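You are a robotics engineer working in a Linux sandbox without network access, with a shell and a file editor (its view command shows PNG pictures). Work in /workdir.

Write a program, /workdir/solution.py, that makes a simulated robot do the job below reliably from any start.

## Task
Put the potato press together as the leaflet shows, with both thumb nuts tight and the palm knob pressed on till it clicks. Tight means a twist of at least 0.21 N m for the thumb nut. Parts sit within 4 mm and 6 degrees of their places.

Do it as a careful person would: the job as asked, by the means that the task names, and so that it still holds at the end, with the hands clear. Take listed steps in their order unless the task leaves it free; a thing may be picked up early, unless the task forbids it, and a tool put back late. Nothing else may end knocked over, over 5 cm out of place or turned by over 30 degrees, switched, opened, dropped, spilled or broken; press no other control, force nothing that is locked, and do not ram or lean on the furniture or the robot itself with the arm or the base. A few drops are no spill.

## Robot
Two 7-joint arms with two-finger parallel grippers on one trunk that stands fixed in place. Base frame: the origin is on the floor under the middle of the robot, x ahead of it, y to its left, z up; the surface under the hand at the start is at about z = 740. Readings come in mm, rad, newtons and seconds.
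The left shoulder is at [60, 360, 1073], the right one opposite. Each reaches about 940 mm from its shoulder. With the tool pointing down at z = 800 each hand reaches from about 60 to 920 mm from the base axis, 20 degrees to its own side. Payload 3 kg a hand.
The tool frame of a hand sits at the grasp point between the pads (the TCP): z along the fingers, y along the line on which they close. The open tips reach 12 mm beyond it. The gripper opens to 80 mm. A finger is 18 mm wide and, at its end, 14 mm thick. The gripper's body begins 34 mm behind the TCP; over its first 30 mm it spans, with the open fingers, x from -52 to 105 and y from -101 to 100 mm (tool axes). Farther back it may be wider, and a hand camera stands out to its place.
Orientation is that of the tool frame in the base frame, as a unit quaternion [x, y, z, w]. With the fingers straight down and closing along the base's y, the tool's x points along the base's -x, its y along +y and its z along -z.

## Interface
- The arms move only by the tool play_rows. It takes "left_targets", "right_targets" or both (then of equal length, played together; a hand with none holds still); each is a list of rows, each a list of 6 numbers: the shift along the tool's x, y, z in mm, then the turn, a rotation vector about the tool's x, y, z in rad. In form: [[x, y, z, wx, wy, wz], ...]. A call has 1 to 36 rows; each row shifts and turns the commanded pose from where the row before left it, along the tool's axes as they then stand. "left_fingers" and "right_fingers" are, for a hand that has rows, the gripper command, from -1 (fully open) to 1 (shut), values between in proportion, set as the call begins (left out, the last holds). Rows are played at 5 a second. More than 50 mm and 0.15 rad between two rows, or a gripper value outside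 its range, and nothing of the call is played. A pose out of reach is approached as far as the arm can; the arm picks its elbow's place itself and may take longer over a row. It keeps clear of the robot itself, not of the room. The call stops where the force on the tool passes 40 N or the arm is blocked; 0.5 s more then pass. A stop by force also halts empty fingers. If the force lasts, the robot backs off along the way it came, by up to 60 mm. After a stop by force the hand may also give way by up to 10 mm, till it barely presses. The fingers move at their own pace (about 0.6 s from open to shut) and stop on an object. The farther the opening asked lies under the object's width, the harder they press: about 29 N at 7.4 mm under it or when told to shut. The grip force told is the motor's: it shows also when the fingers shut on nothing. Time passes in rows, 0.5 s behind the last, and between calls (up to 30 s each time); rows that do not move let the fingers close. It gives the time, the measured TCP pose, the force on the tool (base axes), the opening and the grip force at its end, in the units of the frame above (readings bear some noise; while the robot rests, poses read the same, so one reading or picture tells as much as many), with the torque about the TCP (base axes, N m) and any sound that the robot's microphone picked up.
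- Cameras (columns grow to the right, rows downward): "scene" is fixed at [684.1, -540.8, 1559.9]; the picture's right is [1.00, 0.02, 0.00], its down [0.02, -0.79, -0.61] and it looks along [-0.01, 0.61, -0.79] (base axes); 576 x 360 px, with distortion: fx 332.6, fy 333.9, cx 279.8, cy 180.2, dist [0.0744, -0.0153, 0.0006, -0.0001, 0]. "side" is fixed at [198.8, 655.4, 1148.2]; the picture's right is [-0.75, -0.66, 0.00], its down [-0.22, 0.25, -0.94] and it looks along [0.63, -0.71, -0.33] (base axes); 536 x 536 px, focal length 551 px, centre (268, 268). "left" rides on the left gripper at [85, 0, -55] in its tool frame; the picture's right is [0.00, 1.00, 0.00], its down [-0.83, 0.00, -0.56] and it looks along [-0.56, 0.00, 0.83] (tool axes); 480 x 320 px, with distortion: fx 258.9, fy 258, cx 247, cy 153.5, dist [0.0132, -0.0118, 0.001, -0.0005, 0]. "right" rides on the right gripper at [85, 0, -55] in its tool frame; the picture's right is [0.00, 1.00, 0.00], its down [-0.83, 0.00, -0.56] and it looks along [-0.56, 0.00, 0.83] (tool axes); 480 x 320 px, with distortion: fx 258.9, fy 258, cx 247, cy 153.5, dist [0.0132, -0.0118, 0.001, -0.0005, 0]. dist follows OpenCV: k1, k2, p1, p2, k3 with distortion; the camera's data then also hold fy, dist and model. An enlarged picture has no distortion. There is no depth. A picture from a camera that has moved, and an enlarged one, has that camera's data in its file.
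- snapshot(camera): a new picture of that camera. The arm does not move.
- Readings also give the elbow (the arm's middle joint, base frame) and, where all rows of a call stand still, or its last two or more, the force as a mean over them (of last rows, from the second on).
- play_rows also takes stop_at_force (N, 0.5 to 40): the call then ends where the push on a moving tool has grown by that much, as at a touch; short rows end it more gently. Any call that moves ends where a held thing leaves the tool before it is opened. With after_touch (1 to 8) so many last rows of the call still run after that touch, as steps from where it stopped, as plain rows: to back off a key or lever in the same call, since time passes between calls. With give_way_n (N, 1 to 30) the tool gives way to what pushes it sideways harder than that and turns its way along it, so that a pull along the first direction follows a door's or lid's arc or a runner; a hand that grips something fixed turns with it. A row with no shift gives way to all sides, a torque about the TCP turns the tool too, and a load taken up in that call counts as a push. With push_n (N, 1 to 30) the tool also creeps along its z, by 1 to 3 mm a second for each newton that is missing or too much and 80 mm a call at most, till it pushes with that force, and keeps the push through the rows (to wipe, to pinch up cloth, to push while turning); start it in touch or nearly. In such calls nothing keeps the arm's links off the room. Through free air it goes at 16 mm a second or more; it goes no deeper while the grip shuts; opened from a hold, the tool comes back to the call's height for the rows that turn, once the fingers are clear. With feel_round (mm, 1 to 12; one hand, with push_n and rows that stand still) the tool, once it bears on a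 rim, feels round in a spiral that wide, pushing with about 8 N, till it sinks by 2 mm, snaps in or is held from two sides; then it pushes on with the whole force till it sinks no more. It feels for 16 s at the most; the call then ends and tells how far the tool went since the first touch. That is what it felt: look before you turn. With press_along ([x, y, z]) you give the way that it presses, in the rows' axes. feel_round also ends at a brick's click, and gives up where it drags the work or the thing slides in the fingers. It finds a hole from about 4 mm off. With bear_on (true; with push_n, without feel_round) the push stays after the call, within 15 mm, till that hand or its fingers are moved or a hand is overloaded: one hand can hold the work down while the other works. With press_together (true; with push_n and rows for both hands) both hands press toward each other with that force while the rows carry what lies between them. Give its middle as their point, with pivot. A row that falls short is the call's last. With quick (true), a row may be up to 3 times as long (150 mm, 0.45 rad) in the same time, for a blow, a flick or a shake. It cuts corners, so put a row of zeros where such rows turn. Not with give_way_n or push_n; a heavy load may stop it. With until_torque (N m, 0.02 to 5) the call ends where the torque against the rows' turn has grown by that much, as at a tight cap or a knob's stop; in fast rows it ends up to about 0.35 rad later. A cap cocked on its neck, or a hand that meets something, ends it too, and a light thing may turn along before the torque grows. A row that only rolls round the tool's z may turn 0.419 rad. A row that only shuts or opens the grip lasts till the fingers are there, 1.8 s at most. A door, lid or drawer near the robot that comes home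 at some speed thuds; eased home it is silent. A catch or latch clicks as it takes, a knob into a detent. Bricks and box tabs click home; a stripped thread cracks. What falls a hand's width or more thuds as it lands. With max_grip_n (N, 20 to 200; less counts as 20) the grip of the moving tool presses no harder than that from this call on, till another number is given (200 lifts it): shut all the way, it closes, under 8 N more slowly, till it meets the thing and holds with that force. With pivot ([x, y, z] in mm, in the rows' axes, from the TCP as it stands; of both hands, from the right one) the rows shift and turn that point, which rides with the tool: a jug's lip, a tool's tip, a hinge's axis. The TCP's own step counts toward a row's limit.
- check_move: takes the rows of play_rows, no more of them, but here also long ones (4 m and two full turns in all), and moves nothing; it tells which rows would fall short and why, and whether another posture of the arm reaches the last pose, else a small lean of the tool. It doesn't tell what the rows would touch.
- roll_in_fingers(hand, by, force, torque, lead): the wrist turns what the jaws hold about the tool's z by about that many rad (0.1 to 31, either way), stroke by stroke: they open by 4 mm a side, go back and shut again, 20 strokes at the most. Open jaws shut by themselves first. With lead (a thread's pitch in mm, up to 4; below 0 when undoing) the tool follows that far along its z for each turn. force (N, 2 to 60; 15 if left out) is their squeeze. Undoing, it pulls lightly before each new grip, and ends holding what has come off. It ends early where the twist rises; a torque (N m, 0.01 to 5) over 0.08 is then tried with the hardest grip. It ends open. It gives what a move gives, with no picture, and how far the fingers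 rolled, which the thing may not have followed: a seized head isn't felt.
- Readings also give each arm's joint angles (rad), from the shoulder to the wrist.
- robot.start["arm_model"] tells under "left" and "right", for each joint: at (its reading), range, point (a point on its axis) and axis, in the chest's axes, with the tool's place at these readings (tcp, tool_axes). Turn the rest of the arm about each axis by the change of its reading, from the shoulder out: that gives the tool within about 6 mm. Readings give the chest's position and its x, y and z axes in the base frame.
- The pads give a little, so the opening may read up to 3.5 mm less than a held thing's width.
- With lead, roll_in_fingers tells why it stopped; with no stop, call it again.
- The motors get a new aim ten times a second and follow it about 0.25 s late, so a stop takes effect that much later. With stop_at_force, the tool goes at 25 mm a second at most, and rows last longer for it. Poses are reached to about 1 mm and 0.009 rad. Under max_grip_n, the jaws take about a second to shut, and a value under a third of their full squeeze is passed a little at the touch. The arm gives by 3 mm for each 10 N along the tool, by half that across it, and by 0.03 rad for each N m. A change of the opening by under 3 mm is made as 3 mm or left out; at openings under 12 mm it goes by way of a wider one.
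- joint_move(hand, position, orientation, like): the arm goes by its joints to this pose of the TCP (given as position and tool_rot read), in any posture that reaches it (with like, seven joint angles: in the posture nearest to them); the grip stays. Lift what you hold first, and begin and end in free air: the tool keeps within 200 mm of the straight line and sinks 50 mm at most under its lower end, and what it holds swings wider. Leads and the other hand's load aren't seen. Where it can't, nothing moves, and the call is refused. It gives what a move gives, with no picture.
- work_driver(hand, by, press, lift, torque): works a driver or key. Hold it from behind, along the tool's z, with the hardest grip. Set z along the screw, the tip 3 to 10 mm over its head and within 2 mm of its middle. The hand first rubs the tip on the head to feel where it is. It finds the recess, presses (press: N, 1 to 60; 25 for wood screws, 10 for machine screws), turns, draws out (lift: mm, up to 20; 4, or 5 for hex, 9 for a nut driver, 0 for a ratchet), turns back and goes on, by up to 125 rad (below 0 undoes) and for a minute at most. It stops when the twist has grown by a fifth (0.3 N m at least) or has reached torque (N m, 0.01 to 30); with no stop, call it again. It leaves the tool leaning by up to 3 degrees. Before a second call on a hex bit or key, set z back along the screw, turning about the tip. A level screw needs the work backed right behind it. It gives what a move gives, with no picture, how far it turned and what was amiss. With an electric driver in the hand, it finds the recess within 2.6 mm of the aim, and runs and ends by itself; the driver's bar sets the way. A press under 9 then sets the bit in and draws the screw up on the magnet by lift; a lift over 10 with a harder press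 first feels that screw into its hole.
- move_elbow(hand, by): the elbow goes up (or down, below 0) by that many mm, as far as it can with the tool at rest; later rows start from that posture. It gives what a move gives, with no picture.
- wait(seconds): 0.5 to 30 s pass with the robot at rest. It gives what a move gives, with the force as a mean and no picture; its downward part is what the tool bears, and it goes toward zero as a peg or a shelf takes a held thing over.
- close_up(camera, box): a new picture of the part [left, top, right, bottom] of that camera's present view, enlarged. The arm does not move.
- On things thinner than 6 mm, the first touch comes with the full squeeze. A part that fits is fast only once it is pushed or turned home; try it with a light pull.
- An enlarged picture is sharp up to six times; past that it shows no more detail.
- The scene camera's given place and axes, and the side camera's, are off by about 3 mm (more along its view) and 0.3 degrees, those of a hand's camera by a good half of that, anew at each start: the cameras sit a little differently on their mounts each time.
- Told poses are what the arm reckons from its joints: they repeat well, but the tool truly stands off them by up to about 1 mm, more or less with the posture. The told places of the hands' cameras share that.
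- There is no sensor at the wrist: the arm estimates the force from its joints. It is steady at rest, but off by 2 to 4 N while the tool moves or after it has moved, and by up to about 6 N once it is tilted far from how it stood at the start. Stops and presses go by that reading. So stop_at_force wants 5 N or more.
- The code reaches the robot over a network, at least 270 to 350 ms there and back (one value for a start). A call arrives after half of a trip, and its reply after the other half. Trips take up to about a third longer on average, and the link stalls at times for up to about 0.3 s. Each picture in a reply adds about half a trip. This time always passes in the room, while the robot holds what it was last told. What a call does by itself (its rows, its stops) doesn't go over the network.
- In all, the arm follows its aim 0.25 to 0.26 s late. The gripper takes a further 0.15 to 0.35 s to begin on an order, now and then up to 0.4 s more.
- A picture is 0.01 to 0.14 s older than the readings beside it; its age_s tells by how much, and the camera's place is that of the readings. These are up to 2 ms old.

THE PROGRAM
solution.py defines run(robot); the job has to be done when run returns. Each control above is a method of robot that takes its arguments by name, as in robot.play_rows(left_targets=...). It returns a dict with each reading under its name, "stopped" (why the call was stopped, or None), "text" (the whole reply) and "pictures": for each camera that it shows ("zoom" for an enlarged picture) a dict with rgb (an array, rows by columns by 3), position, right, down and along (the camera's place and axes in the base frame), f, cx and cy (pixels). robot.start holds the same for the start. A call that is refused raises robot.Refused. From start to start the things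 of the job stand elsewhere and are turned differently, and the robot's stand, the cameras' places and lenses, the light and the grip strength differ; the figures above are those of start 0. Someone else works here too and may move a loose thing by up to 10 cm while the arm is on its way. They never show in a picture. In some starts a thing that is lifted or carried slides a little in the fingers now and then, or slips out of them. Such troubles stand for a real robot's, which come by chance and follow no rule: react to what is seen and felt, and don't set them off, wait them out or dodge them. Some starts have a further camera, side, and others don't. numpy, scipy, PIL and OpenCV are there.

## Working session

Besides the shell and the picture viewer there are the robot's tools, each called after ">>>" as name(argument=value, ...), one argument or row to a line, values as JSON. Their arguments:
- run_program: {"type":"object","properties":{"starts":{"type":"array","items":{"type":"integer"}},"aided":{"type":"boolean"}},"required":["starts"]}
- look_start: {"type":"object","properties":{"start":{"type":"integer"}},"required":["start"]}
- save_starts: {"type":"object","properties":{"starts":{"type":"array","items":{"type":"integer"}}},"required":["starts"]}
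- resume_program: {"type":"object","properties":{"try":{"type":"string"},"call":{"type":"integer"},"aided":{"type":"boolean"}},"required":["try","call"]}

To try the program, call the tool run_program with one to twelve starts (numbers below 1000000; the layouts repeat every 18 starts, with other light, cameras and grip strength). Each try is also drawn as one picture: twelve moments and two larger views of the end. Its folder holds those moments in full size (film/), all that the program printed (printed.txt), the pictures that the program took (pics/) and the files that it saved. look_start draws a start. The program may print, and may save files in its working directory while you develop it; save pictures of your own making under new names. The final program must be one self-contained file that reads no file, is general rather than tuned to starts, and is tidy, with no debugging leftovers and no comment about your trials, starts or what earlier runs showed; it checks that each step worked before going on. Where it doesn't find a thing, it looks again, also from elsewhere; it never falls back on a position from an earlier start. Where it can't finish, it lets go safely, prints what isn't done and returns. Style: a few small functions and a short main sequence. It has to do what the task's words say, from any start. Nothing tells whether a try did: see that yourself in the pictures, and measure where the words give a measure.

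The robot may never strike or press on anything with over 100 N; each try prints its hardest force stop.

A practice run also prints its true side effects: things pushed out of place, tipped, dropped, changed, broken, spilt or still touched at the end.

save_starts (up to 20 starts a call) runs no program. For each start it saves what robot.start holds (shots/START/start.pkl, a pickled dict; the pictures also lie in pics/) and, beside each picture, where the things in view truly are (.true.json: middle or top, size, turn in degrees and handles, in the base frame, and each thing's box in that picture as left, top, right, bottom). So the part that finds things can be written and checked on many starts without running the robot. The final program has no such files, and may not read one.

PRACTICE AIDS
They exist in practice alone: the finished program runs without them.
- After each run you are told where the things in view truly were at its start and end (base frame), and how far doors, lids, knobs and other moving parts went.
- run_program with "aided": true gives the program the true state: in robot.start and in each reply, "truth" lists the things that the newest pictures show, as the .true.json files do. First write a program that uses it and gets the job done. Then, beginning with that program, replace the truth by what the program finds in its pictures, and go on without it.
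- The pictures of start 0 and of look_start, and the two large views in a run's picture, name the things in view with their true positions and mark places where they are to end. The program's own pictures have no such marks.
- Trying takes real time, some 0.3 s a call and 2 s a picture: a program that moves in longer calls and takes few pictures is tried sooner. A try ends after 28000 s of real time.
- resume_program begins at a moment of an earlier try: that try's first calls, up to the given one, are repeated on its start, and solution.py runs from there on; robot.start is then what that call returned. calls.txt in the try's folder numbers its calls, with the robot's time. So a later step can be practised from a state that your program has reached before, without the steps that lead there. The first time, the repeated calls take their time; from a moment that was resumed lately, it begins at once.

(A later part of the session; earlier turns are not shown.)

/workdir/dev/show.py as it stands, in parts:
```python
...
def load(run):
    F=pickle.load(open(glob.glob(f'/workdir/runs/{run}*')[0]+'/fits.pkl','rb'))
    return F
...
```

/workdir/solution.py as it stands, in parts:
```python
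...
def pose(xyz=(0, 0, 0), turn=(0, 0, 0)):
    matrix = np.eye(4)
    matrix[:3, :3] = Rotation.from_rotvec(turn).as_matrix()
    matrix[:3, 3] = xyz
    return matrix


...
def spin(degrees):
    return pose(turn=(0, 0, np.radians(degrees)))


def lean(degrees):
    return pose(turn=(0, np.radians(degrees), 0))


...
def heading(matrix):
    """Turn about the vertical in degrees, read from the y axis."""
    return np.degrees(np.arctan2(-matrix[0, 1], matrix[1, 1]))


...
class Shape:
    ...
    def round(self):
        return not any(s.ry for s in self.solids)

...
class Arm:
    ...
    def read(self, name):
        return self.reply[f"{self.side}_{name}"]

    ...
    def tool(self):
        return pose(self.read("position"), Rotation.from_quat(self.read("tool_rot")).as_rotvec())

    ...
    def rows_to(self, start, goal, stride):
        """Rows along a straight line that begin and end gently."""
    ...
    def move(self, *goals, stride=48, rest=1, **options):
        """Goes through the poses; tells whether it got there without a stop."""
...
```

>>> run_program(
  starts=[36,37,39,40],
  aided=true,
)

```text
start 36: the program ran to its end; ended at 385 s after 138 calls; force stops 0; side effects: none; picture: runs/012_start36/film.png
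truly, at the start (base frame, mm): press base middle [756.0, -17.0, 825.0], turned -93.0 degrees; mash cup middle [918.0, 254.0, 759.0], turned 116.0 degrees; spacer sleeve middle [826.0, 310.0, 761.0], turned -58.0 degrees; spacer sleeve middle [778.0, 251.0, 761.0], turned -17.0 degrees; hopper cradle middle [640.0, -5.0, 746.0], turned -92.0 degrees; ricing disc middle [679.0, 180.0, 761.0], turned -100.0 degrees; hopper tube middle [734.0, 335.0, 770.0], turned 166.0 degrees; press plunger middle [558.0, 280.0, 797.0], turned -28.0 degrees; bridge bar middle [539.0, 81.0, 746.0], turned -70.0 degrees; buffer ring middle [764.0, -192.0, 744.0], turned 172.0 degrees; thumb nut middle [555.0, -126.0, 747.0], turned 96.0 degrees; thumb nut middle [589.0, -263.0, 747.0], turned 53.0 degrees; palm knob middle [683.0, -296.0, 752.0], turned -140.0 degrees; disc rest middle [679.0, 180.0, 750.0], turned -100.0 degrees; rack rod middle [695.0, 413.0, 762.0], turned 0.0 degrees; rack rod middle [695.0, 446.0, 762.0], turned 0.0 degrees
truly, at the end (base frame, mm): press base middle [756.0, -17.0, 825.0], turned -93.0 degrees; mash cup middle [918.0, 254.0, 759.0], turned 116.0 degrees; spacer sleeve middle [760.0, 53.0, 777.0], turned -65.0 degrees; spacer sleeve middle [752.0, -87.0, 777.0], turned -113.0 degrees; hopper cradle middle [640.0, -5.0, 746.0], turned -92.0 degrees; ricing disc middle [679.0, 180.0, 761.0], turned -100.0 degrees; hopper tube middle [734.0, 335.0, 770.0], turned 166.0 degrees; press plunger middle [558.0, 280.0, 797.0], turned -28.0 degrees; bridge bar middle [539.0, 81.0, 746.0], turned -70.0 degrees; buffer ring middle [764.0, -192.0, 744.0], turned 172.0 degrees; thumb nut middle [555.0, -126.0, 747.0], turned 96.0 degrees; thumb nut middle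 [589.0, -263.0, 747.0], turned 53.0 degrees; palm knob middle [683.0, -296.0, 752.0], turned -140.0 degrees; rack rod middle [695.0, 413.0, 762.0], turned 0.0 degrees; rack rod middle [695.0, 446.0, 762.0], turned 0.0 degrees; rack rod middle [695.0, 479.0, 762.0], turned 0.0 degrees

start 37: the program ran to its end; ended at 277 s after 113 calls; force stops 0; side effects: none; picture: runs/012_start37/film.png
truly, at the start (base frame, mm): press base middle [755.0, -21.0, 825.0], turned -91.0 degrees; mash cup middle [569.0, 308.0, 759.0], turned -147.0 degrees; spacer sleeve middle [745.0, 125.0, 761.0], turned 110.0 degrees; spacer sleeve middle [648.0, 314.0, 761.0], turned 87.0 degrees; hopper cradle middle [612.0, -2.0, 746.0], turned -88.0 degrees; ricing disc middle [625.0, 163.0, 761.0], turned -126.0 degrees; hopper tube middle [769.0, 227.0, 770.0], turned 149.0 degrees; press plunger middle [525.0, -69.0, 797.0], turned 82.0 degrees; bridge bar middle [566.0, -239.0, 746.0], turned -142.0 degrees; buffer ring middle [837.0, -299.0, 744.0], turned 155.0 degrees; thumb nut middle [705.0, -162.0, 747.0], turned 43.0 degrees; thumb nut middle [691.0, -251.0, 747.0], turned -152.0 degrees; palm knob middle [778.0, -240.0, 752.0], turned 86.0 degrees; rack rod middle [695.0, 413.0, 762.0], turned 0.0 degrees; rack rod middle [695.0, 446.0, 762.0], turned 0.0 degrees; disc rest middle [625.0, 163.0, 750.0], turned -126.0 degrees
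truly, at the end (base frame, mm): press base middle [755.0, -21.0, 825.0], turned -91.0 degrees; mash cup middle [569.0, 308.0, 759.0], turned -147.0 degrees; spacer sleeve middle [779.0, 126.0, 751.0], turned 107.0 degrees; spacer sleeve middle [753.0, -91.0, 777.0], turned 76.0 degrees; hopper cradle middle [612.0, -2.0, 746.0], turned -88.0 degrees; ricing disc middle [625.0, 163.0, 761.0], turned -126.0 degrees; hopper tube middle [769.0, 227.0, 770.0], turned 149.0 degrees; press plunger middle [525.0, -69.0, 797.0], turned 82.0 degrees; bridge bar middle [566.0, -239.0, 746.0], turned -142.0 degrees; buffer ring middle [837.0, -299.0, 744.0], turned 155.0 degrees; thumb nut middle [705.0, -162.0, 747.0], turned 43.0 degrees; thumb nut middle [691.0, -251.0, 747.0], turned -152.0 degrees; palm knob middle [778.0, -240.0, 752.0], turned 86.0 degrees; rack rod middle [695.0, 413.0, 762.0], turned 0.0 degrees; rack rod middle [695.0, 446.0, 762.0], turned 0.0 degrees; rack rod middle [695.0, 479.0, 762.0], turned 0.0 degrees

start 39: the program ran to its end; ended at 367 s after 167 calls; force stops 0; side effects: none; picture: runs/012_start39/film.png
truly, at the start (base frame, mm): press base middle [765.0, -20.0, 825.0], turned -90.0 degrees; mash cup middle [748.0, 131.0, 759.0], turned 1.0 degrees; spacer sleeve middle [930.0, 253.0, 761.0], turned -4.0 degrees; spacer sleeve middle [573.0, 345.0, 761.0], turned 4.0 degrees; hopper cradle middle [636.0, -7.0, 746.0], turned -78.0 degrees; ricing disc middle [699.0, 263.0, 761.0], turned -84.0 degrees; hopper tube middle [587.0, 204.0, 770.0], turned -58.0 degrees; press plunger middle [770.0, -191.0, 797.0], turned -78.0 degrees; bridge bar middle [542.0, -2.0, 746.0], turned 93.0 degrees; buffer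 ring middle [699.0, -298.0, 744.0], turned -159.0 degrees; thumb nut middle [697.0, -166.0, 747.0], turned 99.0 degrees; thumb nut middle [788.0, -318.0, 747.0], turned 40.0 degrees; palm knob middle [546.0, -243.0, 752.0], turned 153.0 degrees; disc rest middle [699.0, 263.0, 750.0], turned -84.0 degrees; rack rod middle [695.0, 413.0, 762.0], turned 0.0 degrees; rack rod middle [695.0, 446.0, 762.0], turned 0.0 degrees
truly, at the end (base frame, mm): press base middle [765.0, -20.0, 825.0], turned -90.0 degrees; mash cup middle [765.0, -20.0, 770.0], turned 21.0 degrees; spacer sleeve middle [765.0, 51.0, 777.0], turned -2.0 degrees; spacer sleeve middle [764.0, -90.0, 777.0], turned -30.0 degrees; hopper cradle middle [765.0, -21.0, 804.0], turned 90.0 degrees; ricing disc middle [762.0, -24.0, 807.0], turned 112.0 degrees; hopper tube middle [587.0, 204.0, 770.0], turned -58.0 degrees; press plunger middle [770.0, -191.0, 797.0], turned -78.0 degrees; bridge bar middle [542.0, -2.0, 746.0], turned 93.0 degrees; buffer ring middle [699.0, -298.0, 744.0], turned -159.0 degrees; thumb nut middle [697.0, -166.0, 747.0], turned 99.0 degrees; thumb nut middle [788.0, -318.0, 747.0], turned 40.0 degrees; palm knob middle [546.0, -243.0, 752.0], turned 153.0 degrees; press leaflet middle [939.0, -19.0, 873.0], turned -90.0 degrees; disc rest middle [699.0, 263.0, 750.0], turned -84.0 degrees

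start 40: the program ran to its end; ended at 455 s after 209 calls; force stops 0; side effects: none; picture: runs/012_start40/film.png
truly, at the start (base frame, mm): press base middle [696.0, 67.0, 825.0], turned 176.0 degrees; mash cup middle [595.0, 428.0, 759.0], turned 165.0 degrees; spacer sleeve middle [620.0, 163.0, 761.0], turned -26.0 degrees; spacer sleeve middle [716.0, 165.0, 761.0], turned -118.0 degrees; hopper cradle middle [664.0, -103.0, 746.0], turned 0.0 degrees; ricing disc middle [559.0, 330.0, 761.0], turned -113.0 degrees; hopper tube middle [707.0, 270.0, 770.0], turned 172.0 degrees; press plunger middle [524.0, 214.0, 797.0], turned -17.0 degrees; bridge bar middle [536.0, 60.0, 746.0], turned -96.0 degrees; buffer ring middle [720.0, -182.0, 744.0], turned 5.0 degrees; thumb nut middle [794.0, -209.0, 747.0], turned 29.0 degrees; thumb nut middle [659.0, -255.0, 747.0], turned 40.0 degrees; palm knob middle [552.0, -202.0, 752.0], turned 70.0 degrees; disc rest middle [559.0, 330.0, 750.0], turned -113.0 degrees; rack rod middle [695.0, 513.0, 762.0], turned 0.0 degrees; rack rod middle [695.0, 546.0, 762.0], turned 0.0 degrees
truly, at the end (base frame, mm): press base middle [696.0, 67.0, 825.0], turned 176.0 degrees; mash cup middle [695.0, 67.0, 769.0], turned 120.0 degrees; spacer sleeve middle [625.0, 73.0, 777.0], turned 9.0 degrees; spacer sleeve middle [766.0, 62.0, 777.0], turned -121.0 degrees; hopper cradle middle [695.0, 68.0, 804.0], turned -5.0 degrees; ricing disc middle [696.0, 68.0, 802.0], turned -107.0 degrees; hopper tube middle [707.0, 270.0, 770.0], turned 172.0 degrees; press plunger middle [524.0, 214.0, 797.0], turned -17.0 degrees; bridge bar middle [536.0, 60.0, 746.0], turned -96.0 degrees; buffer ring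 middle [720.0, -182.0, 744.0], turned 5.0 degrees; thumb nut middle [794.0, -209.0, 747.0], turned 29.0 degrees; thumb nut middle [659.0, -255.0, 747.0], turned 40.0 degrees; palm knob middle [552.0, -202.0, 752.0], turned 70.0 degrees; disc rest middle [565.0, 335.0, 750.0], turned -112.0 degrees; rack rod middle [695.0, 513.0, 762.0], turned 0.0 degrees; rack rod middle [695.0, 546.0, 762.0], turned 0.0 degrees
```

```bash
cd /workdir; for s in 36 37 39 40; do echo "=== $s"; W=260 dev/last.sh runs/012_start$s; done; cat dev/last.sh
```

```text
=== 36
spacer sleeve -70 time 0 call 0
lens right [-0.57  1.21 -0.14] [-0.4  1.1 -2.2] [756.94 -17.98 740.  ] 86.72 [0.7]
lens left [ 2.17  0.67 -0.76] [ 2.6 -0.4 -2.5] [756.35 -16.16 740.  ] 86.85 [0.71]
survey leaflet [840. -21.] 0.92 bar [539.  82.] 0.91 nut [ 555. -126.] 0.86 nut [ 589. -263.] 0.84 sleeve [778. 253.] 0.83 cradle [640.  -4.] 0.81 knob [ 684. -297.] 0.78 sleeve [826. 311.] 0.77 tube [734. 337.] 0.70 disc [679. 182.] 0.88 ring [ 765. -192.] 0.
   pick left [777.5 251.6 784.6] 50.0 tilt -20.0 cost 9.8
   seen [-0.1   0.05 -0.  ] 0.87
   grip 21.0 27.1 [14.2  0.6 43.1]
   held [-0.78  0.57 -0.01] [ 0.1  0.4 -0. ] 0.85 21.0 #3 true [-1.0, -2.0] z -0 tilt 0
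   held [ 0.1  -0.03 -0.05] [ 0.   0.1 -0. ] 0.84 21.0 #4 true [-1.0, -0.0] z 0 tilt 1
   base [756.14 -16.13 740.06] 86.92 0.05 0.64
   down [-70.6  -0.6 105.4] [0.8, -0.9, -2.7] {'stopped': 'stopped in row 4 (left hand): the force on the tool changed by as much', 'time': 127.8}
   let go {'time': 129.8}
   check [-0.7 -1.5 -2. ] 0.7 0.85 #6 true [-0.0, -1.0] z -0 tilt 0
spacer sleeve 70 time 134.5 call 52
   pick left [825.8 311.6 783.4] -50.0 tilt -10.0 cost 7.4
   seen [-0.27 -0.49 -0.  ] 0.81
   grip 21.0 27.0 [ 7.2 -0.3 43.1]
   held [ 1.05  0.19 -0.5 ] [-0.2  2.4  0. ] 0.82 21.0 #8 true [-1.0, -0.0] z 1 tilt 0
   held [ 0.02  0.04 -0.04] [ 0.1  0.2 -0. ] 0.82 20.8 #9 true [-1.0, 0.0] z 1 tilt 2
   base [756.24 -16.03 739.78] 86.8 0.09 0.66
   down [ 69.   -0.8 124. ] [1.5, -0.7, -1.6] {'stopped': 'stopped in row 3 (left hand): the force on the tool changed by as much', 'time': 164.7}
   held [1.39 0.1  0.07] [ 0.1 -2.2  0. ] 0.8 20.8 #11 true [-2.0, 1.0] z -0 tilt 4
   base [756.31 -16.1  739.81] 86.79 0.1 0.68
   down [ 69.4  -1.1 124. ] [1.5, -1.4, -1.7] {'stopped': 'stopped in row 3 (left hand): the force on the tool changed by as much', 'time': 176.1}
   feel [69.  -1.8 91.4] [-1.0, -0.7, 0.9] {'stopped': 'stopped in row 15 (left hand): it sank and bears again, or is held fro', 'time': 180.3, 'the left tool went since the first touch': [0.7, -0.7, -30.8]}
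   let go {'time': 182.3}
   check [-0.8 -1.3 -2.6] 0.7 0.87 #13 true [-0.0, -1.0] z 0 tilt 0
   check [-0.1  0.1 -0.1] 0.7 0.84 #14 true [-0.0, -1.0] z 0 tilt 0
mash cup 0 time 191.4 call 83
no hand can take the mash cup
   !! at 191.4 call 83 [('right', [431.0, -420.0, 1060.0], 80.0, {'time': 46.7}), ('left', [706.0, 78.0, 975.0], 79.8, {'time': 191.4})]
   !! truth [('base', [756.0, -17.0, 825.0], 0), ('cup', [918.0, 254.0, 759.0], 0), ('sleeve', [760.0, 53.0, 777.0], 0), ('sleeve', [752.0, -87.0, 777.0], 0), ('cradle', [640.0, -5.0, 746.0], 0), ('disc', [679.0, 180.0, 761.0], 0), ('tube', [734.0, 335.0, 770.
survey nut [ 589. -263.] 0.92 bar [539.  81.] 0.91 leaflet [840. -22.] 0.87 nut [ 555. -126.] 0.87 knob [ 684. -297.] 0.83 cradle [640.  -6.] 0.82 tube [734. 337.] 0.72 disc [679. 182.] 0.88 ring [ 765. -193.] 0.70 cup [919. 256.] 0.68 plunger [558. 281.] 0.65
no hand can take the mash cup
   !! at 267.6 call 107 [('right', [430.0, -420.0, 1060.0], 80.0, {'time': 253.2}), ('left', [540.0, 120.0, 1010.0], 79.8, {'time': 267.6})]
   !! truth [('base', [756.0, -17.0, 825.0], 0), ('cup', [918.0, 254.0, 759.0], 0), ('sleeve', [760.0, 53.0, 777.0], 0), ('sleeve', [752.0, -87.0, 777.0], 0), ('cradle', [640.0, -5.0, 746.0], 0), ('disc', [679.0, 180.0, 761.0], 0), ('tube', [734.0, 335.0, 770.
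survey leaflet [841. -21.] 0.92 bar [539.  82.] 0.91 cradle [640.  -4.] 0.82 knob [ 684. -297.] 0.80 cup [919. 255.] 0.78 nut [ 589. -263.] 0.78 nut [ 555. -125.] 0.77 tube [734. 336.] 0.73 disc [679. 182.] 0.89 ring [ 765. -192.] 0.72 plunger [559. 280.] 0.68
no hand can take the mash cup
   !! at 342.7 call 131 [('right', [430.0, -420.0, 1060.0], 80.0, {'time': 328.4}), ('left', [540.0, 119.0, 1010.0], 79.8, {'time': 342.7})]
   !! truth [('base', [756.0, -17.0, 825.0], 0), ('cup', [918.0, 254.0, 759.0], 0), ('sleeve', [760.0, 53.0, 777.0], 0), ('sleeve', [752.0, -87.0, 777.0], 0), ('cradle', [640.0, -5.0, 746.0], 0), ('disc', [679.0, 180.0, 761.0], 0), ('tube', [734.0, 335.0, 770.
Not fitted: mash cup, hopper cradle, ricing disc, hopper tube, press plunger, bridge bar, thumb nut, thumb nut, buffer ring, palm knob
=== 37
spacer sleeve -70 time 0 call 0
lens right [1.39 0.66 2.82] [ 2.1  1.4 -1.4] [754.15 -20.79 740.  ] 88.73 [0.69]
lens left [-0.52 -0.82  1.55] [ 0.7  2.  -2.2] [754.92 -21.27 740.  ] 88.73 [0.73]
survey leaflet [833. -19.] 0.95 bar [ 565. -238.] 0.92 nut [ 704. -161.] 0.88 sleeve [745. 125.] 0.88 nut [ 690. -251.] 0.86 cradle [612.  -2.] 0.84 sleeve [648. 314.] 0.81 knob [ 777. -240.] 0.79 cup [569. 308.] 0.77 tube [769. 227.] 0.73 disc [625. 164.] 0.9
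   pick left [646.8 314.7 784.6] -30.0 tilt -20.0 cost 8.5
   seen [ 0.19 -0.22 -0.  ] 0.83
   grip 21.0 29.2 [14.2  0.1 42.1]
   held [ 0.53 -0.22 -0.32] [-0.   1.8  0. ] 0.81 21.0 #3 true [-0.0, 0.0] z 0 tilt 0
   held [ 0.12 -0.04 -0.03] [-0.  -0.2  0. ] 0.81 21.0 #4 true [-0.0, 1.0] z -1 tilt 2
   base [754.59 -21.17 740.12] 88.74 0.03 0.65
   down [-70.9  -0.6 105.6] [1.4, -0.6, -0.1] {'stopped': 'stopped in row 4 (left hand): the force on the tool changed by as much', 'time': 126.5}
   HEARD thud time 128.4 call 48
   let go {'time': 128.4, 'heard': 'thud'}
   check [-1.  -0.9 -2.3] 0.8 0.83 #6 true [-0.0, 0.0] z -0 tilt 0
spacer sleeve 70 time 132.9 call 51
   pick left [744.3 125.5 783.4] -60.0 tilt -10.0 cost 6.9
   seen [ 0.17 -0.47 -0.  ] 0.82
   grip 20.7 30.2 [ 6.8 -0.8 43. ]
   held [ 0.58 -0.48 -0.29] [-0.   3.2  0. ] 0.86 20.7 #8 true [-1.0, 1.0] z 0 tilt 0
   HEARD thud time 148.2 call 58
the left arm was stopped: stopped in row 6 (left hand): the held thing left the tool; the commanded pose is now the measured one
   !! at 148.2 call 58 [('right', [430.0, -420.0, 1060.0], 80.1, {'time': 46.0}), ('left', [744.0, 125.0, 962.0], 0.0, {'stopped': 'stopped in row 6 (left hand): the held thing left the tool; the comman', 'time': 148.2, 'heard': 'thud'})]
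   !! truth [('base', [755.0, -21.0, 825.0], 0), ('cup', [569.0, 308.0, 759.0], 0), ('sleeve', [779.0, 126.0, 751.0], 90), ('sleeve', [753.0, -91.0, 777.0], 0), ('cradle', [612.0, -2.0, 746.0], 0), ('disc', [625.0, 163.0, 761.0], 0), ('tube', [769.0, 227.0, 77
survey leaflet [833. -19.] 0.94 bar [ 565. -239.] 0.93 nut [ 690. -251.] 0.89 nut [ 704. -162.] 0.88 cradle [612.  -2.] 0.83 knob [ 777. -240.] 0.82 tube [769. 227.] 0.77 cup [569. 308.] 0.71 disc [625. 163.] 0.85 ring [ 836. -299.] 0.71 plunger [525. -68.] 0.
the spacer sleeve is not to be seen
   !! at 193.8 call 82 [('right', [430.0, -420.0, 1060.0], 80.1, {'time': 179.6}), ('left', [540.0, 120.0, 1010.0], 80.1, {'time': 193.8})]
   !! truth [('base', [755.0, -21.0, 825.0], 0), ('cup', [569.0, 308.0, 759.0], 0), ('sleeve', [779.0, 126.0, 751.0], 90), ('sleeve', [753.0, -91.0, 777.0], 0), ('cradle', [612.0, -2.0, 746.0], 0), ('disc', [625.0, 163.0, 761.0], 0), ('tube', [769.0, 227.0, 77
survey leaflet [833. -19.] 0.95 cup [569. 308.] 0.92 bar [ 565. -238.] 0.91 nut [ 690. -251.] 0.85 nut [ 704. -161.] 0.85 cradle [612.  -2.] 0.83 knob [ 777. -240.] 0.76 tube [769. 227.] 0.72 disc [625. 163.] 0.92 ring [ 837. -299.] 0.71 plunger [525. -69.] 0.
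the spacer sleeve is not to be seen
   !! at 251.4 call 106 [('right', [430.0, -420.0, 1060.0], 80.1, {'time': 237.2}), ('left', [540.0, 120.0, 1010.0], 80.1, {'time': 251.4})]
   !! truth [('base', [755.0, -21.0, 825.0], 0), ('cup', [569.0, 308.0, 759.0], 0), ('sleeve', [779.0, 126.0, 751.0], 90), ('sleeve', [753.0, -91.0, 777.0], 0), ('cradle', [612.0, -2.0, 746.0], 0), ('disc', [625.0, 163.0, 761.0], 0), ('tube', [769.0, 227.0, 77
Not fitted: spacer sleeve, mash cup, hopper cradle, ricing disc, hopper tube, press plunger, bridge bar, thumb nut, thumb nut, buffer ring, palm knob
=== 39
spacer sleeve -70 time 0 call 0
lens right [-0.82 -0.57  2.75] [ 1.9  0.2 -2.1] [765.6  -20.67 740.  ] 89.97 [0.72]
lens left [ 0.43  0.07 -3.78] [ 2.1 -1.1  0.1] [765.93 -20.94 740.  ] 90.0 [0.71]
survey leaflet [844. -20.] 0.96 bar [542.  -3.] 0.92 nut [ 697. -167.] 0.88 sleeve [574. 344.] 0.84 cradle [637.  -8.] 0.83 nut [ 788. -318.] 0.83 knob [ 547. -243.] 0.82 cup [748. 130.] 0.80 tube [588. 203.] 0.76 sleeve [932. 252.] 0.62 disc [700. 263.] 0.85 
   pick left [572.6 344.9 784.5] -20.0 tilt -30.0 cost 8.5
   seen [-0.44 -0.2  -0.  ] 0.8
   grip 21.0 30.4 [21.   0.  39.6]
   held [-0.59 -0.03  0.31] [ 0.1  4.5 -0. ] 0.86 21.0 #3 true [0.0, 1.0] z -0 tilt 0
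   held [ 1.13  0.   -1.27] [ 0.2  1.5 -0. ] 0.55 21.0 #4 true [-2.0, 2.0] z -1 tilt 4
   base [765.55 -21.1  740.33] 89.93 0.03 0.51
   down [-70.9  -0.9 132.7] [-0.4, -0.1, 1.0] {'stopped': 'stopped in row 2 (left hand): the force on the tool changed by as much', 'time': 125.3}
   held [-2.45  0.01  0.72] [ 0.   2.3 -0. ] 0.78 21.0 #6 true [-0.0, 1.0] z -2 tilt 6
   base [765.38 -20.92 740.49] 89.9 0.05 0.5
   down [-70.8  -0.2 128.7] [-0.2, 1.2, 0.5] {'stopped': 'stopped in row 3 (left hand): the force on the tool changed by as much', 'time': 139.2}
   feel [-72.6  -1.9  67.6] [-1.5, 2.0, 2.4] {'stopped': 'stopped in row 15 (left hand): it sank and bears again, or is held fro', 'time': 145.0, 'the left tool went since the first touch': [0.7, -1.3, -60.1]}
   let go {'time': 147.0}
   check [-1.  -1.6 -3. ] 0.6 0.9 #8 true [-0.0, 1.0] z -0 tilt 0
   check [-0.6 -0.9 -1.7] 0.1 0.82 #9 true [-0.0, 1.0] z -0 tilt 0
spacer sleeve 70 time 157.2 call 64
   pick left [930.3 254.  784.1] -40.0 tilt -42.0 cost 20.9
   seen [-1.01 -0.5  -0.  ] 0.81
   grip 21.0 30.2 [27.6  0.9 34.4]
   held [0.86 0.04 1.34] [ 0.2 -2.1  0. ] 0.9 21.0 #11 true [-2.0, 2.0] z -1 tilt 0
   held [ 0.04  0.01 -0.01] [ 0.1  0.1 -0. ] 0.9 21.0 #12 true [-0.0, 1.0] z -2 tilt 2
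   base [765.32 -20.28 740.47] 89.92 0.12 0.46
   down [ 69.7  -0.5 101.6] [-1.7, 1.0, -0.2] {'time': 187.7}
   let go {'time': 189.8}
   check [-0.5 -1.6 -3. ] 0.7 0.84 #14 true [-0.0, 1.0] z -1 tilt 0
   check [ 0.1 -0.5 -1.6] 0.3 0.82 #15 true [-0.0, 1.0] z -1 tilt 0
mash cup 0 time 199.7 call 86
   relay [ 600. -160.  740.]
   pick left [748.3 130.5 774. ] -60.0 tilt -0.0 cost 3.6
   seen [-0.22 -0.1  -0.  ] 0.9
   grip 59.7 29.7 [ 0.1  0.7 34.2]
   held [ 0.47 -0.27  0.17] [ 0. -0.  0.] 0.82 59.7 #17 true [-1.0, 1.0] z -0 tilt 0
   held [-0.01 -0.02  0.01] [-0.  0. -0.] 0.71 59.7 #18 true [0.0, 1.0] z -0 tilt 0
   pick right [ 600. -160.  774.] 40.0 tilt -0.0 cost 8.1
   seen [-0.5   0.31 -0.  ] 0.86
   grip 59.7 30.0 [-0.3 -0.9 34.4]
   held [ 0.59 -0.83 -0.64] [-0.   0.1  0. ] 0.8 59.7 #20 true [-0.0, 1.0] z 0 tilt 0
   held [ 0.07 -0.06 -0.01] [-0.1 -0.   0. ] 0.72 59.7 #21 true [-0.0, 1.0] z -0 tilt 0
   base [765.21 -20.76 740.3 ] 89.95 0.08 0.73
   down [ 0.3 -0.2 10.6] [0.7, 0.6, 7.0] {'time': 263.8}
   let go {'time': 266.2}
   check [-1.1  0.7  0.4] 2.0 0.94 #23 true [-0.0, 1.0] z -0 tilt 2
hopper cradle 0 time 271.7 call 117
   pick right [636.8  -7.7 753.5] -38.0 tilt -0.0 cost 9.6
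   seen [-0.36  0.16 -0.  ] 0.8
   grip 73.5 30.0 [-0.3  0.7 13.2]
   held [ 0.58 -0.58 -0.55] [-0.  -0.4  0.1] 0.77 73.5 #25 true [-0.0, 1.0] z 0 tilt 0
   held [-0.01  0.15  0.15] [-0.2  0.3  0.7] 0.7 73.2 #26 true [0.0, 1.0] z -0 tilt 1
   base [765.45 -20.96 740.18] 89.96 0.14 0.79
   down [ 1.1  0.2 57.7] [1.2, 2.6, 2.8] {'time': 308.5}
   let go {'time': 310.3}
   check [-0.5 -0.4 -1.8] 0.1 0.73 #28 true [-0.0, -0.0] z -0 tilt 0
ricing disc 0 time 317.9 call 138
   pick left [699.4 262.9 769.4] -10.0 tilt -10.0 cost 17.3
   seen [-1.16 -0.38 -0.  ] 0.73
   grip 57.9 29.8 [0.6 0.1 9.3]
   held [ 0.51 -0.31 -0.37] [-0.2 -0.3  0. ] 0.79 57.9 #30 true [-0.0, 1.0] z 0 tilt 0
   SHORT [764.5 -19.3 930.2] [ 31.6  11.2 -24.6] [-0.021  0.001 -0.108]
the left arm was stopped: None
   !! at 339.4 call 146 [('right', [430.0, -420.0, 1060.0], 80.1, {'time': 324.0}), ('left', [756.0, 17.0, 949.0], 57.9, {'time': 339.4, 'left hand out of reach, approached as far as the arm can': 'row 14 (row 14: joint 1 at its end (1 is at the shoulder); sho
   !! truth [('base', [765.0, -20.0, 825.0], 0), ('cup', [765.0, -20.0, 770.0], 2), ('sleeve', [765.0, 51.0, 777.0], 0), ('sleeve', [765.0, -90.0, 777.0], 0), ('cradle', [765.0, -21.0, 804.0], 0), ('disc', [757.0, 16.0, 941.0], 0), ('tube', [587.0, 204.0, 770.
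   SHORT [ 430.  420. 1060.] [-326.9 -400.5   87.6] [ 0.081 -0.164  0.926]
the left arm was stopped: None
   !! at 348.6 call 153 [('right', [430.0, -420.0, 1061.0], 80.1, {'time': 344.5}), ('left', [757.0, 20.0, 972.0], 79.8, {'time': 348.6, 'left hand out of reach, approached as far as the arm can': 'row 1 (row 1: joint 1 at its end (1 is at the shoulder); short
   !! truth [('base', [765.0, -20.0, 825.0], 0), ('cup', [765.0, -20.0, 770.0], 2), ('sleeve', [765.0, 51.0, 777.0], 0), ('sleeve', [764.0, -90.0, 777.0], 0), ('cradle', [765.0, -21.0, 804.0], 0), ('disc', [762.0, -24.0, 807.0], 164), ('tube', [587.0, 204.0, 7
   SHORT [ 430.  420. 1060.] [-326.8 -398.8   77.9] [ 0.079 -0.164  0.928]
the left arm was stopped: None
   !! at 357.5 call 160 [('right', [430.0, -420.0, 1062.0], 80.1, {'time': 353.7}), ('left', [757.0, 21.0, 982.0], 79.8, {'time': 357.5, 'left hand out of reach, approached as far as the arm can': 'row 1 (row 1: joint 1 at its end (1 is at the shoulder); short
   !! truth [('base', [765.0, -20.0, 825.0], 0), ('cup', [765.0, -20.0, 770.0], 2), ('sleeve', [765.0, 51.0, 777.0], 0), ('sleeve', [764.0, -90.0, 777.0], 0), ('cradle', [765.0, -21.0, 804.0], 0), ('disc', [762.0, -24.0, 807.0], 164), ('tube', [587.0, 204.0, 7
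Not fitted: ricing disc, hopper tube, press plunger, bridge bar, thumb nut, thumb nut, buffer ring, palm knob
   SHORT [ 430.  420. 1060.] [-327.4 -397.5   69.1] [ 0.077 -0.164  0.921]
Traceback (most recent call last):
  File "solution.py", line 993, in run
    _run0(_Spy(robot))
    ~~~~~^^^^^^^^^^^^^
  File "solution.py", line 936, in run
    job.take_turn(None)
    ~~~~~~~~~~~~~^^^^^^
  File "solution.py", line 704, in take_turn
    other.travel(other.home, SAFE)
    ~~~~~~~~~~~~^^^^^^^^^^^^^^^^^^
  File "solution.py", line 537, in travel
    self.go(*way, **options)
    ~~~~~~~^^^^^^^^^^^^^^^^^
  File "solution.py", line 524, in go
    raise Setback(f"the {self.side} arm was stopped: {self.reply['stopped']}")
<run_path>.Setback: the left arm was stopped: None
=== 40
spacer sleeve -70 time 0 call 0
lens right [-1.76 -0.6   0.03] [ 0.1  0.9 -2.6] [696.38  67.67 740.  ] 175.65 [0.72]
lens left [ 0.08  1.4  -0.49] [ 2.8  0.6 -4.3] [696.2  67.9 740. ] 175.63 [0.71]
survey leaflet [834.  57.] 0.96 bar [536.  60.] 0.93 sleeve [620. 164.] 0.89 sleeve [716. 166.] 0.88 knob [ 553. -202.] 0.83 nut [ 660. -255.] 0.82 cradle [ 665. -102.] 0.81 nut [ 794. -208.] 0.80 tube [707. 271.] 0.74 cup [595. 429.] 0.69 disc [559. 331.] 0.9
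   pick left [715.6 166.4 783.4] -40.0 tilt -10.0 cost 6.8
   seen [-0.64 -0.49 -0.  ] 0.84
   grip 20.7 40.2 [ 6.6 -0.1 42.7]
   held [ 0.39  0.21 -0.43] [ 0.   2.4 -0. ] 0.82 20.7 #3 true [0.0, -0.0] z 0 tilt 0
   held [ 0.08 -0.02 -0.07] [-0.1  0.1 -0. ] 0.8 20.7 #4 true [-1.0, 1.0] z 1 tilt 3
   base [695.74  68.05 739.92] 175.54 0.02 0.66
   down [-70.7   0.4 121.9] [2.6, 1.1, 0.1] {'stopped': 'stopped in row 3 (left hand): the force on the tool changed by as much', 'time': 131.6}
   held [1.39 0.19 0.06] [ 0.3 -2.4  0. ] 0.79 20.7 #6 true [-2.0, 1.0] z -1 tilt 5
   base [695.67  68.25 739.87] 175.53 0.03 0.66
   down [-70.8   0.7 124.5] [1.4, -0.5, -0.5] {'stopped': 'stopped in row 3 (left hand): the force on the tool changed by as much', 'time': 145.9}
   feel [-71.5   0.9  91.3] [-0.2, 0.3, 2.9] {'stopped': 'stopped in row 15 (left hand): it sank and bears again, or is held fro', 'time': 150.4, 'the left tool went since the first touch': [0.8, -0.7, -30.3]}
   let go {'time': 152.5}
   check [-1.1  0.3 -0.7] 0.6 0.88 #8 true [1.0, -1.0] z 0 tilt 0
spacer sleeve 70 time 157.1 call 65
   pick left [620.2 163.5 782. ] -80.0 tilt -0.0 cost 5.6
   seen [-0.31 -0.45 -0.  ] 0.84
   grip 20.9 39.8 [ 0.2  0.1 42.4]
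   held [ 0.5   0.04 -0.11] [-0.2  0.6  0. ] 0.87 20.9 #10 true [0.0, 0.0] z 0 tilt 0
   held [-0.01  0.01 -0.01] [ 0.  0. -0.] 0.86 20.9 #11 true [-1.0, 0.0] z 0 tilt 1
   base [695.98  68.07 739.98] 175.62 0.06 0.72
   down [ 69.7   0.2 101.9] [0.6, 0.4, 1.1] {'time': 184.9}
   let go {'time': 186.7}
   check [-0.9  0.5 -2.4] 0.5 0.89 #13 true [-1.0, -0.0] z 0 tilt 0
mash cup 0 time 190.9 call 82
   pick left [595.2 429.3 774. ] 10.0 tilt -0.0 cost 5.7
   seen [-0.22 -1.06 -0.  ] 0.9
   grip 58.2 39.8 [ 0.2 -0.1 33.8]
   held [0.23 0.22 0.93] [ 0.1 -0.2 -0. ] 0.75 58.2 #15 true [1.0, -0.0] z -1 tilt 0
   held [-0.02 -0.02 -0.29] [-0.   0.3  0. ] 0.71 58.2 #16 true [-0.0, -1.0] z -0 tilt 0
   base [695.75  67.9  740.11] 175.65 0.04 0.78
   down [0.3 0.5 9.9] [1.8, 1.2, 3.7] {'time': 220.0}
   let go {'time': 222.1}
   check [0.6 0.2 0.1] 0.3 0.94 #18 true [-1.0, -1.0] z -0 tilt 0
hopper cradle 0 time 226.6 call 102
   pick left [ 664.8 -102.3  753.5] -41.0 tilt -0.0 cost 5.5
   seen [-0.36  0.33 -0.  ] 0.79
   grip 73.3 40.2 [-0.3  0.3 12.9]
   held [ 0.56  0.03 -0.28] [-0.2 -0.3  0.2] 0.77 73.3 #20 true [-1.0, -1.0] z 0 tilt 0
   held [-0.05 -0.08 -0.05] [ 0.1 -0.  -0. ] 0.72 73.3 #21 true [-0.0, -0.0] z 0 tilt 0
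   base [695.81  67.67 740.26] 175.65 0.03 0.82
   down [ 0.4 -0.5 57.3] [0.3, 0.8, 2.2] {'time': 255.6}
   let go {'time': 257.4}
   check [-0.7 -0.4 -1.4] 0.6 0.7 #23 true [-1.0, 0.0] z -0 tilt 0
ricing disc 0 time 262.1 call 121
   pick left [558.8 331.2 769.5] -50.0 tilt -0.0 cost 10.7
   seen [ 0.12 -0.88 -0.  ] 0.73
   grip 57.5 39.9 [-0.   0.3  9.9]
   held [0.78 0.16 0.17] [ 0.1  0.1 -0. ] 0.74 57.5 #25 true [-0.0, 0.0] z 0 tilt 0
   held [ 0.08 -0.01 -0.07] [-0.1 -0.1  0. ] 0.73 57.5 #26 true [-1.0, 1.0] z 1 tilt 0
   base [696.1   68.   739.96] 175.67 0.07 0.75
   down [-0.6  0.2 71.5] [0.0, 1.5, 4.2] {'time': 288.5}
   let go {'time': 290.5}
   check [-1.5 -1.5 -8. ] 0.0 0.0 #28 true [-0.0, 0.0] z 0 tilt 0
   check [-1.5 -1.5 -8. ] 0.0 0.0 #29 true [-0.0, 0.0] z 0 tilt 0
   check [-1.5 -1.5 -8. ] 0.0 0.0 #30 true [-0.0, 0.0] z 0 tilt 0
the ricing disc is not in its place
   !! at 305.6 call 144 [('right', [430.0, -420.0, 1060.0], 80.0, {'time': 46.3}), ('left', [642.0, 93.0, 975.0], 80.0, {'time': 305.6})]
   !! truth [('base', [696.0, 67.0, 825.0], 0), ('cup', [695.0, 67.0, 769.0], 0), ('sleeve', [625.0, 73.0, 777.0], 0), ('sleeve', [766.0, 62.0, 777.0], 0), ('cradle', [695.0, 68.0, 804.0], 0), ('disc', [696.0, 68.0, 802.0], 0), ('tube', [707.0, 270.0, 770.0], 
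survey leaflet [835.  57.] 0.95 bar [536.  60.] 0.91 nut [ 660. -256.] 0.90 knob [ 553. -202.] 0.86 nut [ 795. -209.] 0.86 tube [707. 270.] 0.79 ring [ 722. -182.] 0.75 plunger [525. 216.] 0.66 disc [562. 334.] 0.57
   pick left [561.9 334.5 749.5] -50.0 tilt -0.0 cost 10.7
   seen [ 0.8 -4.   0. ] 0.42
   grip 48.4 40.3 [-0.3 -0.8 12. ]
the ricing disc is not in the hand
   !! at 374.0 call 173 [('right', [430.0, -421.0, 1061.0], 80.0, {'time': 337.1}), ('left', [563.0, 331.0, 752.0], 48.4, {'time': 374.0})]
   !! truth [('base', [696.0, 67.0, 825.0], 0), ('cup', [695.0, 67.0, 769.0], 0), ('sleeve', [625.0, 73.0, 777.0], 0), ('sleeve', [766.0, 62.0, 777.0], 0), ('cradle', [695.0, 68.0, 804.0], 0), ('disc', [696.0, 68.0, 802.0], 0), ('tube', [707.0, 270.0, 770.0], 
survey leaflet [834.  57.] 0.95 bar [536.  61.] 0.86 nut [ 660. -255.] 0.86 knob [ 553. -201.] 0.79 nut [ 794. -208.] 0.78 tube [707. 271.] 0.72 ring [ 721. -182.] 0.76 plunger [525. 214.] 0.71 disc [568. 332.] 0.67
   pick left [568.2 331.6 749.5] -60.0 tilt -0.0 cost 10.8
   seen [-2.52  1.35 -0.  ] 0.38
   grip 48.6 39.6 [-0.3  0.4 11.8]
the ricing disc is not in the hand
   !! at 441.3 call 202 [('right', [430.0, -420.0, 1061.0], 80.0, {'time': 406.4}), ('left', [565.0, 333.0, 752.0], 48.6, {'time': 441.3})]
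   !! truth [('base', [696.0, 67.0, 825.0], 0), ('cup', [695.0, 67.0, 769.0], 0), ('sleeve', [625.0, 73.0, 777.0], 0), ('sleeve', [766.0, 62.0, 777.0], 0), ('cradle', [695.0, 68.0, 804.0], 0), ('disc', [696.0, 68.0, 802.0], 0), ('tube', [707.0, 270.0, 770.0], 
Not fitted: ricing disc, hopper tube, press plunger, bridge bar, thumb nut, thumb nut, buffer ring, palm knob
#!/bin/sh
# print the log of the newest run (or of the run given)
d=${1:-$(ls -d /workdir/runs/* | tail -1)}
cut -c1-${W:-330} $d/printed.txt | grep -v '^ *$'
```

```bash
cd /workdir; grep -a 'joint 1' runs/012_start39/printed.txt | head -2 | cut -c1-600; ls runs/012_start39; sed -n 140,150p runs/012_start39/calls.txt | cut -c1-700; python3 - <<'E'
import pickle
s=pickle.load(open('shots/0/start.pkl','rb'))
import pprint
for side in ('left','right'):
    print(side, s['arm_model'][side])
E
```

```text
   !! at 339.4 call 146 [('right', [430.0, -420.0, 1060.0], 80.1, {'time': 324.0}), ('left', [756.0, 17.0, 949.0], 57.9, {'time': 339.4, 'left hand out of reach, approached as far as the arm can': 'row 14 (row 14: joint 1 at its end (1 is at the shoulder); short by 7.'})]
   !! at 348.6 call 153 [('right', [430.0, -420.0, 1061.0], 80.1, {'time': 344.5}), ('left', [757.0, 20.0, 972.0], 79.8, {'time': 348.6, 'left hand out of reach, approached as far as the arm can': 'row 1 (row 1: joint 1 at its end (1 is at the shoulder); short by 5.0 '})]
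calls.txt
film
film.png
fits.pkl
kept.pkl
pics
printed.txt
solution.py
states.pkl
140 328.9 s play_rows
141 329.2 s close_up
142 331.2 s play_rows
143 333.1 s play_rows
144 335.1 s play_rows
145 335.4 s close_up
146 339.4 s play_rows
147 341.2 s wait
148 341.5 s snapshot
149 343.3 s play_rows
150 344.5 s play_rows
left {'at': [0.0946, 0.10489, -0.01955, 2.15339, 0.00262, 0.88331, 0.07365], 'range': [[-2.86234, 2.86234], [-1.72788, 1.72788], [-2.86234, 2.86234], [0.10472, 3.03687], [-2.86234, 2.86234], [-0.57596, 3.12414], [-3.64774, 2.07694]], 'point': [[60.0, 360.0, 0.0], [60.0, 360.0, 0.0], [92.9, 356.9, 314.3], [174.8, 350.7, 305.6], [522.9, 324.9, 125.7], [522.9, 324.9, 125.7], [610.7, 318.4, 18.7]], 'axis': [[0.0, 0.0, -1.0], [0.0944, 0.9955, 0.0], [-0.1043, 0.0099, -0.9945], [0.0751, 0.9972, 0.002], [-0.7708, 0.0568, 0.6346], [0.0734, 0.9973, 0.0], [-0.0001, 0.0, 1.0]], 'slides': [False, False, False, False, False, False, False], 'tcp': [610.7, 318.4, -81.3], 'tool_axes': [[-1.0, -0.0001, -0.0001], [-0.0001, 1.0, 0.0], [0.0001, 0.0, -1.0]]}
right {'at': [0.14277, -0.14277, 0.09721, 2.30645, 0.01676, 0.97704, 0.23003], 'range': [[-2.86234, 2.86234], [-1.72788, 1.72788], [-2.86234, 2.86234], [0.10472, 3.03687], [-2.86234, 2.86234], [-0.57596, 3.12414], [-3.64774, 2.07694]], 'point': [[60.0, -360.0, 0.0], [60.0, -360.0, 0.0], [15.5, -366.4, 312.8], [94.8, -346.9, 324.5], [449.4, -262.6, 178.1], [449.4, -262.6, 178.1], [535.1, -242.6, 71.1]], 'axis': [[0.0, 0.0, 1.0], [-0.1423, 0.9898, 0.0], [-0.1408, -0.0202, 0.9898], [-0.2367, 0.9715, -0.0138], [0.8072, 0.1887, -0.5593], [-0.2276, 0.9738, 0.0001], [0.0002, 0.0001, -1.0]], 'slides': [False, False, False, False, False, False, False], 'tcp': [535.1, -242.5, -28.9], 'tool_axes': [[-1.0, 0.0004, -0.0002], [0.0004, 1.0, 0.0001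], [0.0002, 0.0001, -1.0]]}
```

View /workdir/runs/012_start39/film.png

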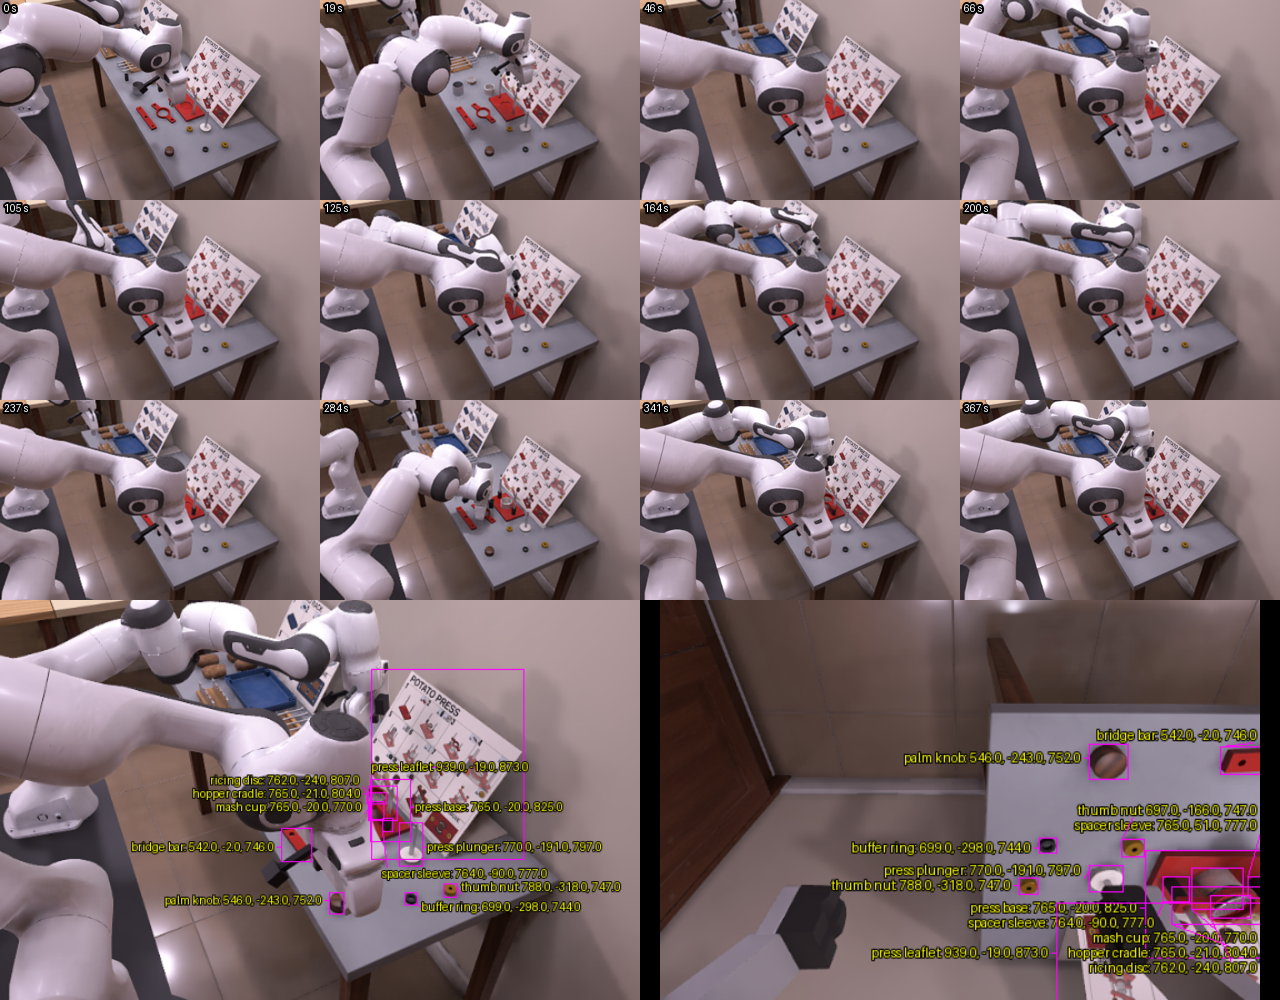

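```bash
cd /workdir; cat dev/plans.py; cat dev/show.py; cat dev/sv.py; nproc; free -g | head -2
```

```text
import sys,time; sys.path.insert(0,'/workdir/dev')
from show import *
class Fake:
    def __init__(s,n): s.start=pickle.load(open(f'/workdir/shots/{n}/start.pkl','rb'))
for n in map(int,sys.argv[1:]):
    t0=time.time()
    job=Job(Fake(n)); L=[Thing(SH[a],p) for a,p in pickle.load(open(f'/workdir/dev/layout{n}.pkl','rb'))]
    job.base,job.loose=L[0],L[1:]
    job.loose+=[Thing(REST,up(-20)@t.pose) for t in L if t.shape is DISC]
    s=''
    leaf=next(t for t in L if t.shape is LEAFLET).points
    def desc(plan,thing):
        a,b=plan.start@plan.hold,plan.goal@plan.hold; h=carry_height(plan.hold); p=up(h-a[2,3])@a; room=30
        for row in plan.arm.rows_to(p,up(h-b[2,3])@b,20):
            p=p@pose(row[:3],row[3:]); room=min(room,clearance(p,80,leaf),cKDTree(leaf).query(apply(p@inv(plan.hold),skin(thing.shape.solids)))[0].min())
        return f"{plan.arm.side[0]}{np.degrees(np.arcsin(plan.hold[2,0])):.0f}/{plan.cost:.0f}"+(f"!{room:.0f}" if room<25 else '')
    for step in STEPS:
        plan,thing=min(((job.plan(t,t.pose,step),t) for t in job.loose if t.shape is step.shape),key=lambda o:o[0].cost)
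        s+=' '+step.shape.name.split()[-1][:3]+':'
        if not plan.arm:
            job.pick=lambda *a:None
            def put(thing,plan):
                global s
                s+=f"RELAY({desc(plan,thing)})"; thing.pose=plan.goal
            job.put_down=put
            try: job.bring_nearer(thing,step); plan=job.plan(thing,thing.pose,step)
            except Setback: s+='FAIL'
        if plan.arm: s+=desc(plan,thing)
        thing.seat=pose((step.x,0,step.seat)); job.loose.remove(thing); job.fitted.append(thing); job.set_base(job.base.pose)
    print(n,s,f'{time.time()-t0:.0f}s')
import sys,pickle,glob; sys.path.insert(0,'/workdir/dev')
import core; from core import *; from sheet import sheet
SH={s.name:s for s in vars(core).values() if isinstance(s,Shape)}
def load(run):
    F=pickle.load(open(glob.glob(f'/workdir/runs/{run}*')[0]+'/fits.pkl','rb'))
    return F
def views(f): return [View(*v) for v in f['views']]
def others(f): return [Thing(SH[n],p) for n,p in f['others']]
def draw(v,shape,at,oth=(),gain=None,col=(0,255,0)):
    im=cv2.resize(v.picture['rgb'],None,fx=2,fy=2,interpolation=cv2.INTER_CUBIC)
    im=np.clip(im*(gain or min(2,215/np.percentile(im,97))),0,255).astype(np.uint8)
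    if shape is not None:
        for u in v.trace(shape,at,oth)[1]: cv2.circle(im,(int(round(u[0]*2+.5)),int(round(u[1]*2+.5))),2,col,-1)
    return im
if __name__=='__main__':
    F=load(sys.argv[1])
    if len(sys.argv)==2: print(' '.join(f"{i}:{f['shape'].split()[-1]}" for i,f in enumerate(F)))
    else:
        out=[]
        for a in sys.argv[2:]:
            i,_,j=a.partition('.'); f=F[int(i)]; v=views(f)[int(j or -1)]
            out.append((a+' '+f['shape'],draw(v,SH[f['shape']],f['at'],others(f))))
        sheet(out,'/workdir/pics/a.png',4 if len(out)>6 else 3 if len(out)>4 else 2,1 if len(out)>6 else 1.2)
import sys,json; sys.path.insert(0,'/workdir/dev')
from show import *
def survey(n):
    d=pickle.load(open(glob.glob(f'/workdir/runs/01[01]_start{n+18}')[0]+'/survey.pkl','rb'))
    return {s:[View(*v) for v in d[s]] for s in d}
def truth(n):
    T=json.load(open(f'/workdir/shots/{n}/pics/000_scene.true.json'))['things']
    for c in ('left','right','side'):
        try: T+=[t for t in json.load(open(f'/workdir/shots/{n}/pics/000_{c}.true.json'))['things'] if not any(u['centre']==t['centre'] for u in T)]
        except FileNotFoundError: pass
    return T
if __name__=='__main__':
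    d=survey(int(sys.argv[1]))
    sheet([(f'{s}{i}',v.picture['rgb']) for s in d for i,v in enumerate(d[s])],'/workdir/pics/a.png',4,1)
2
               total        used        free      shared  buff/cache   available
Mem:               3           0           3           0           0           3
```

```bash
cd /workdir; cat > /tmp/probe.py <<'E'

def run(robot):
    arm = Arm(robot, 'left')
    def show(tag):
        print(tag, arm.tool[:3,3].round(), heading(arm.tool).round(), np.round(arm.read('joint angles'),2), np.round(arm.read('elbow')), arm.reply['time'])
    def T(x,y,z,h,t): return pose((x,y,z)) @ spin(h) @ lean(180+t)
    show('start')
    seq=[T(540,360,1010,0,0),T(720,360,1010,0,0),T(720,120,1010,0,0),T(540,120,1010,0,0),T(700,0,990,-110,0),T(700,0,990,-30,0),T(700,0,990,50,0),
         T(573,345,1000,-20,-30),T(740,-90,1000,-50,-30),T(700,-50,990,-30,0),T(900,254,1000,-40,-42),T(740,50,1000,-30,-42),T(700,60,990,-30,0),T(748,130,1000,-60,0),T(600,-160,1000,-60,0),arm.home,T(699,263,1000,-10,-10),T(750,0,1000,-30,-10)]
    for i,g in enumerate(seq):
        ok=arm.move(g); show(f'{i} {ok}')
    r=robot.check_move(left_targets=arm.rows_to(arm.aim,T(950,-100,900,-30,0),300))
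    print({k:v for k,v in r.items() if k not in('pictures',)})
    r=robot.check_move(left_targets=arm.rows_to(arm.aim,T(650,100,900,-30,0),300))
    print({k:v for k,v in r.items() if k not in('pictures',)})
    g=arm.home
    r=robot.joint_move(hand='left',position=g[:3,3].tolist(),orientation=Rotation.from_matrix(g[:3,:3]).as_quat().tolist(),like=[0,0,0,2.2,0,0.9,0])
    print({k:v for k,v in r.items() if k not in('pictures',)})
    arm.reply=r; arm.aim=arm.tool; show('reset')
E
cat dev/p[123]_*.py /tmp/probe.py > solution.py
```

```text
(no output)
```

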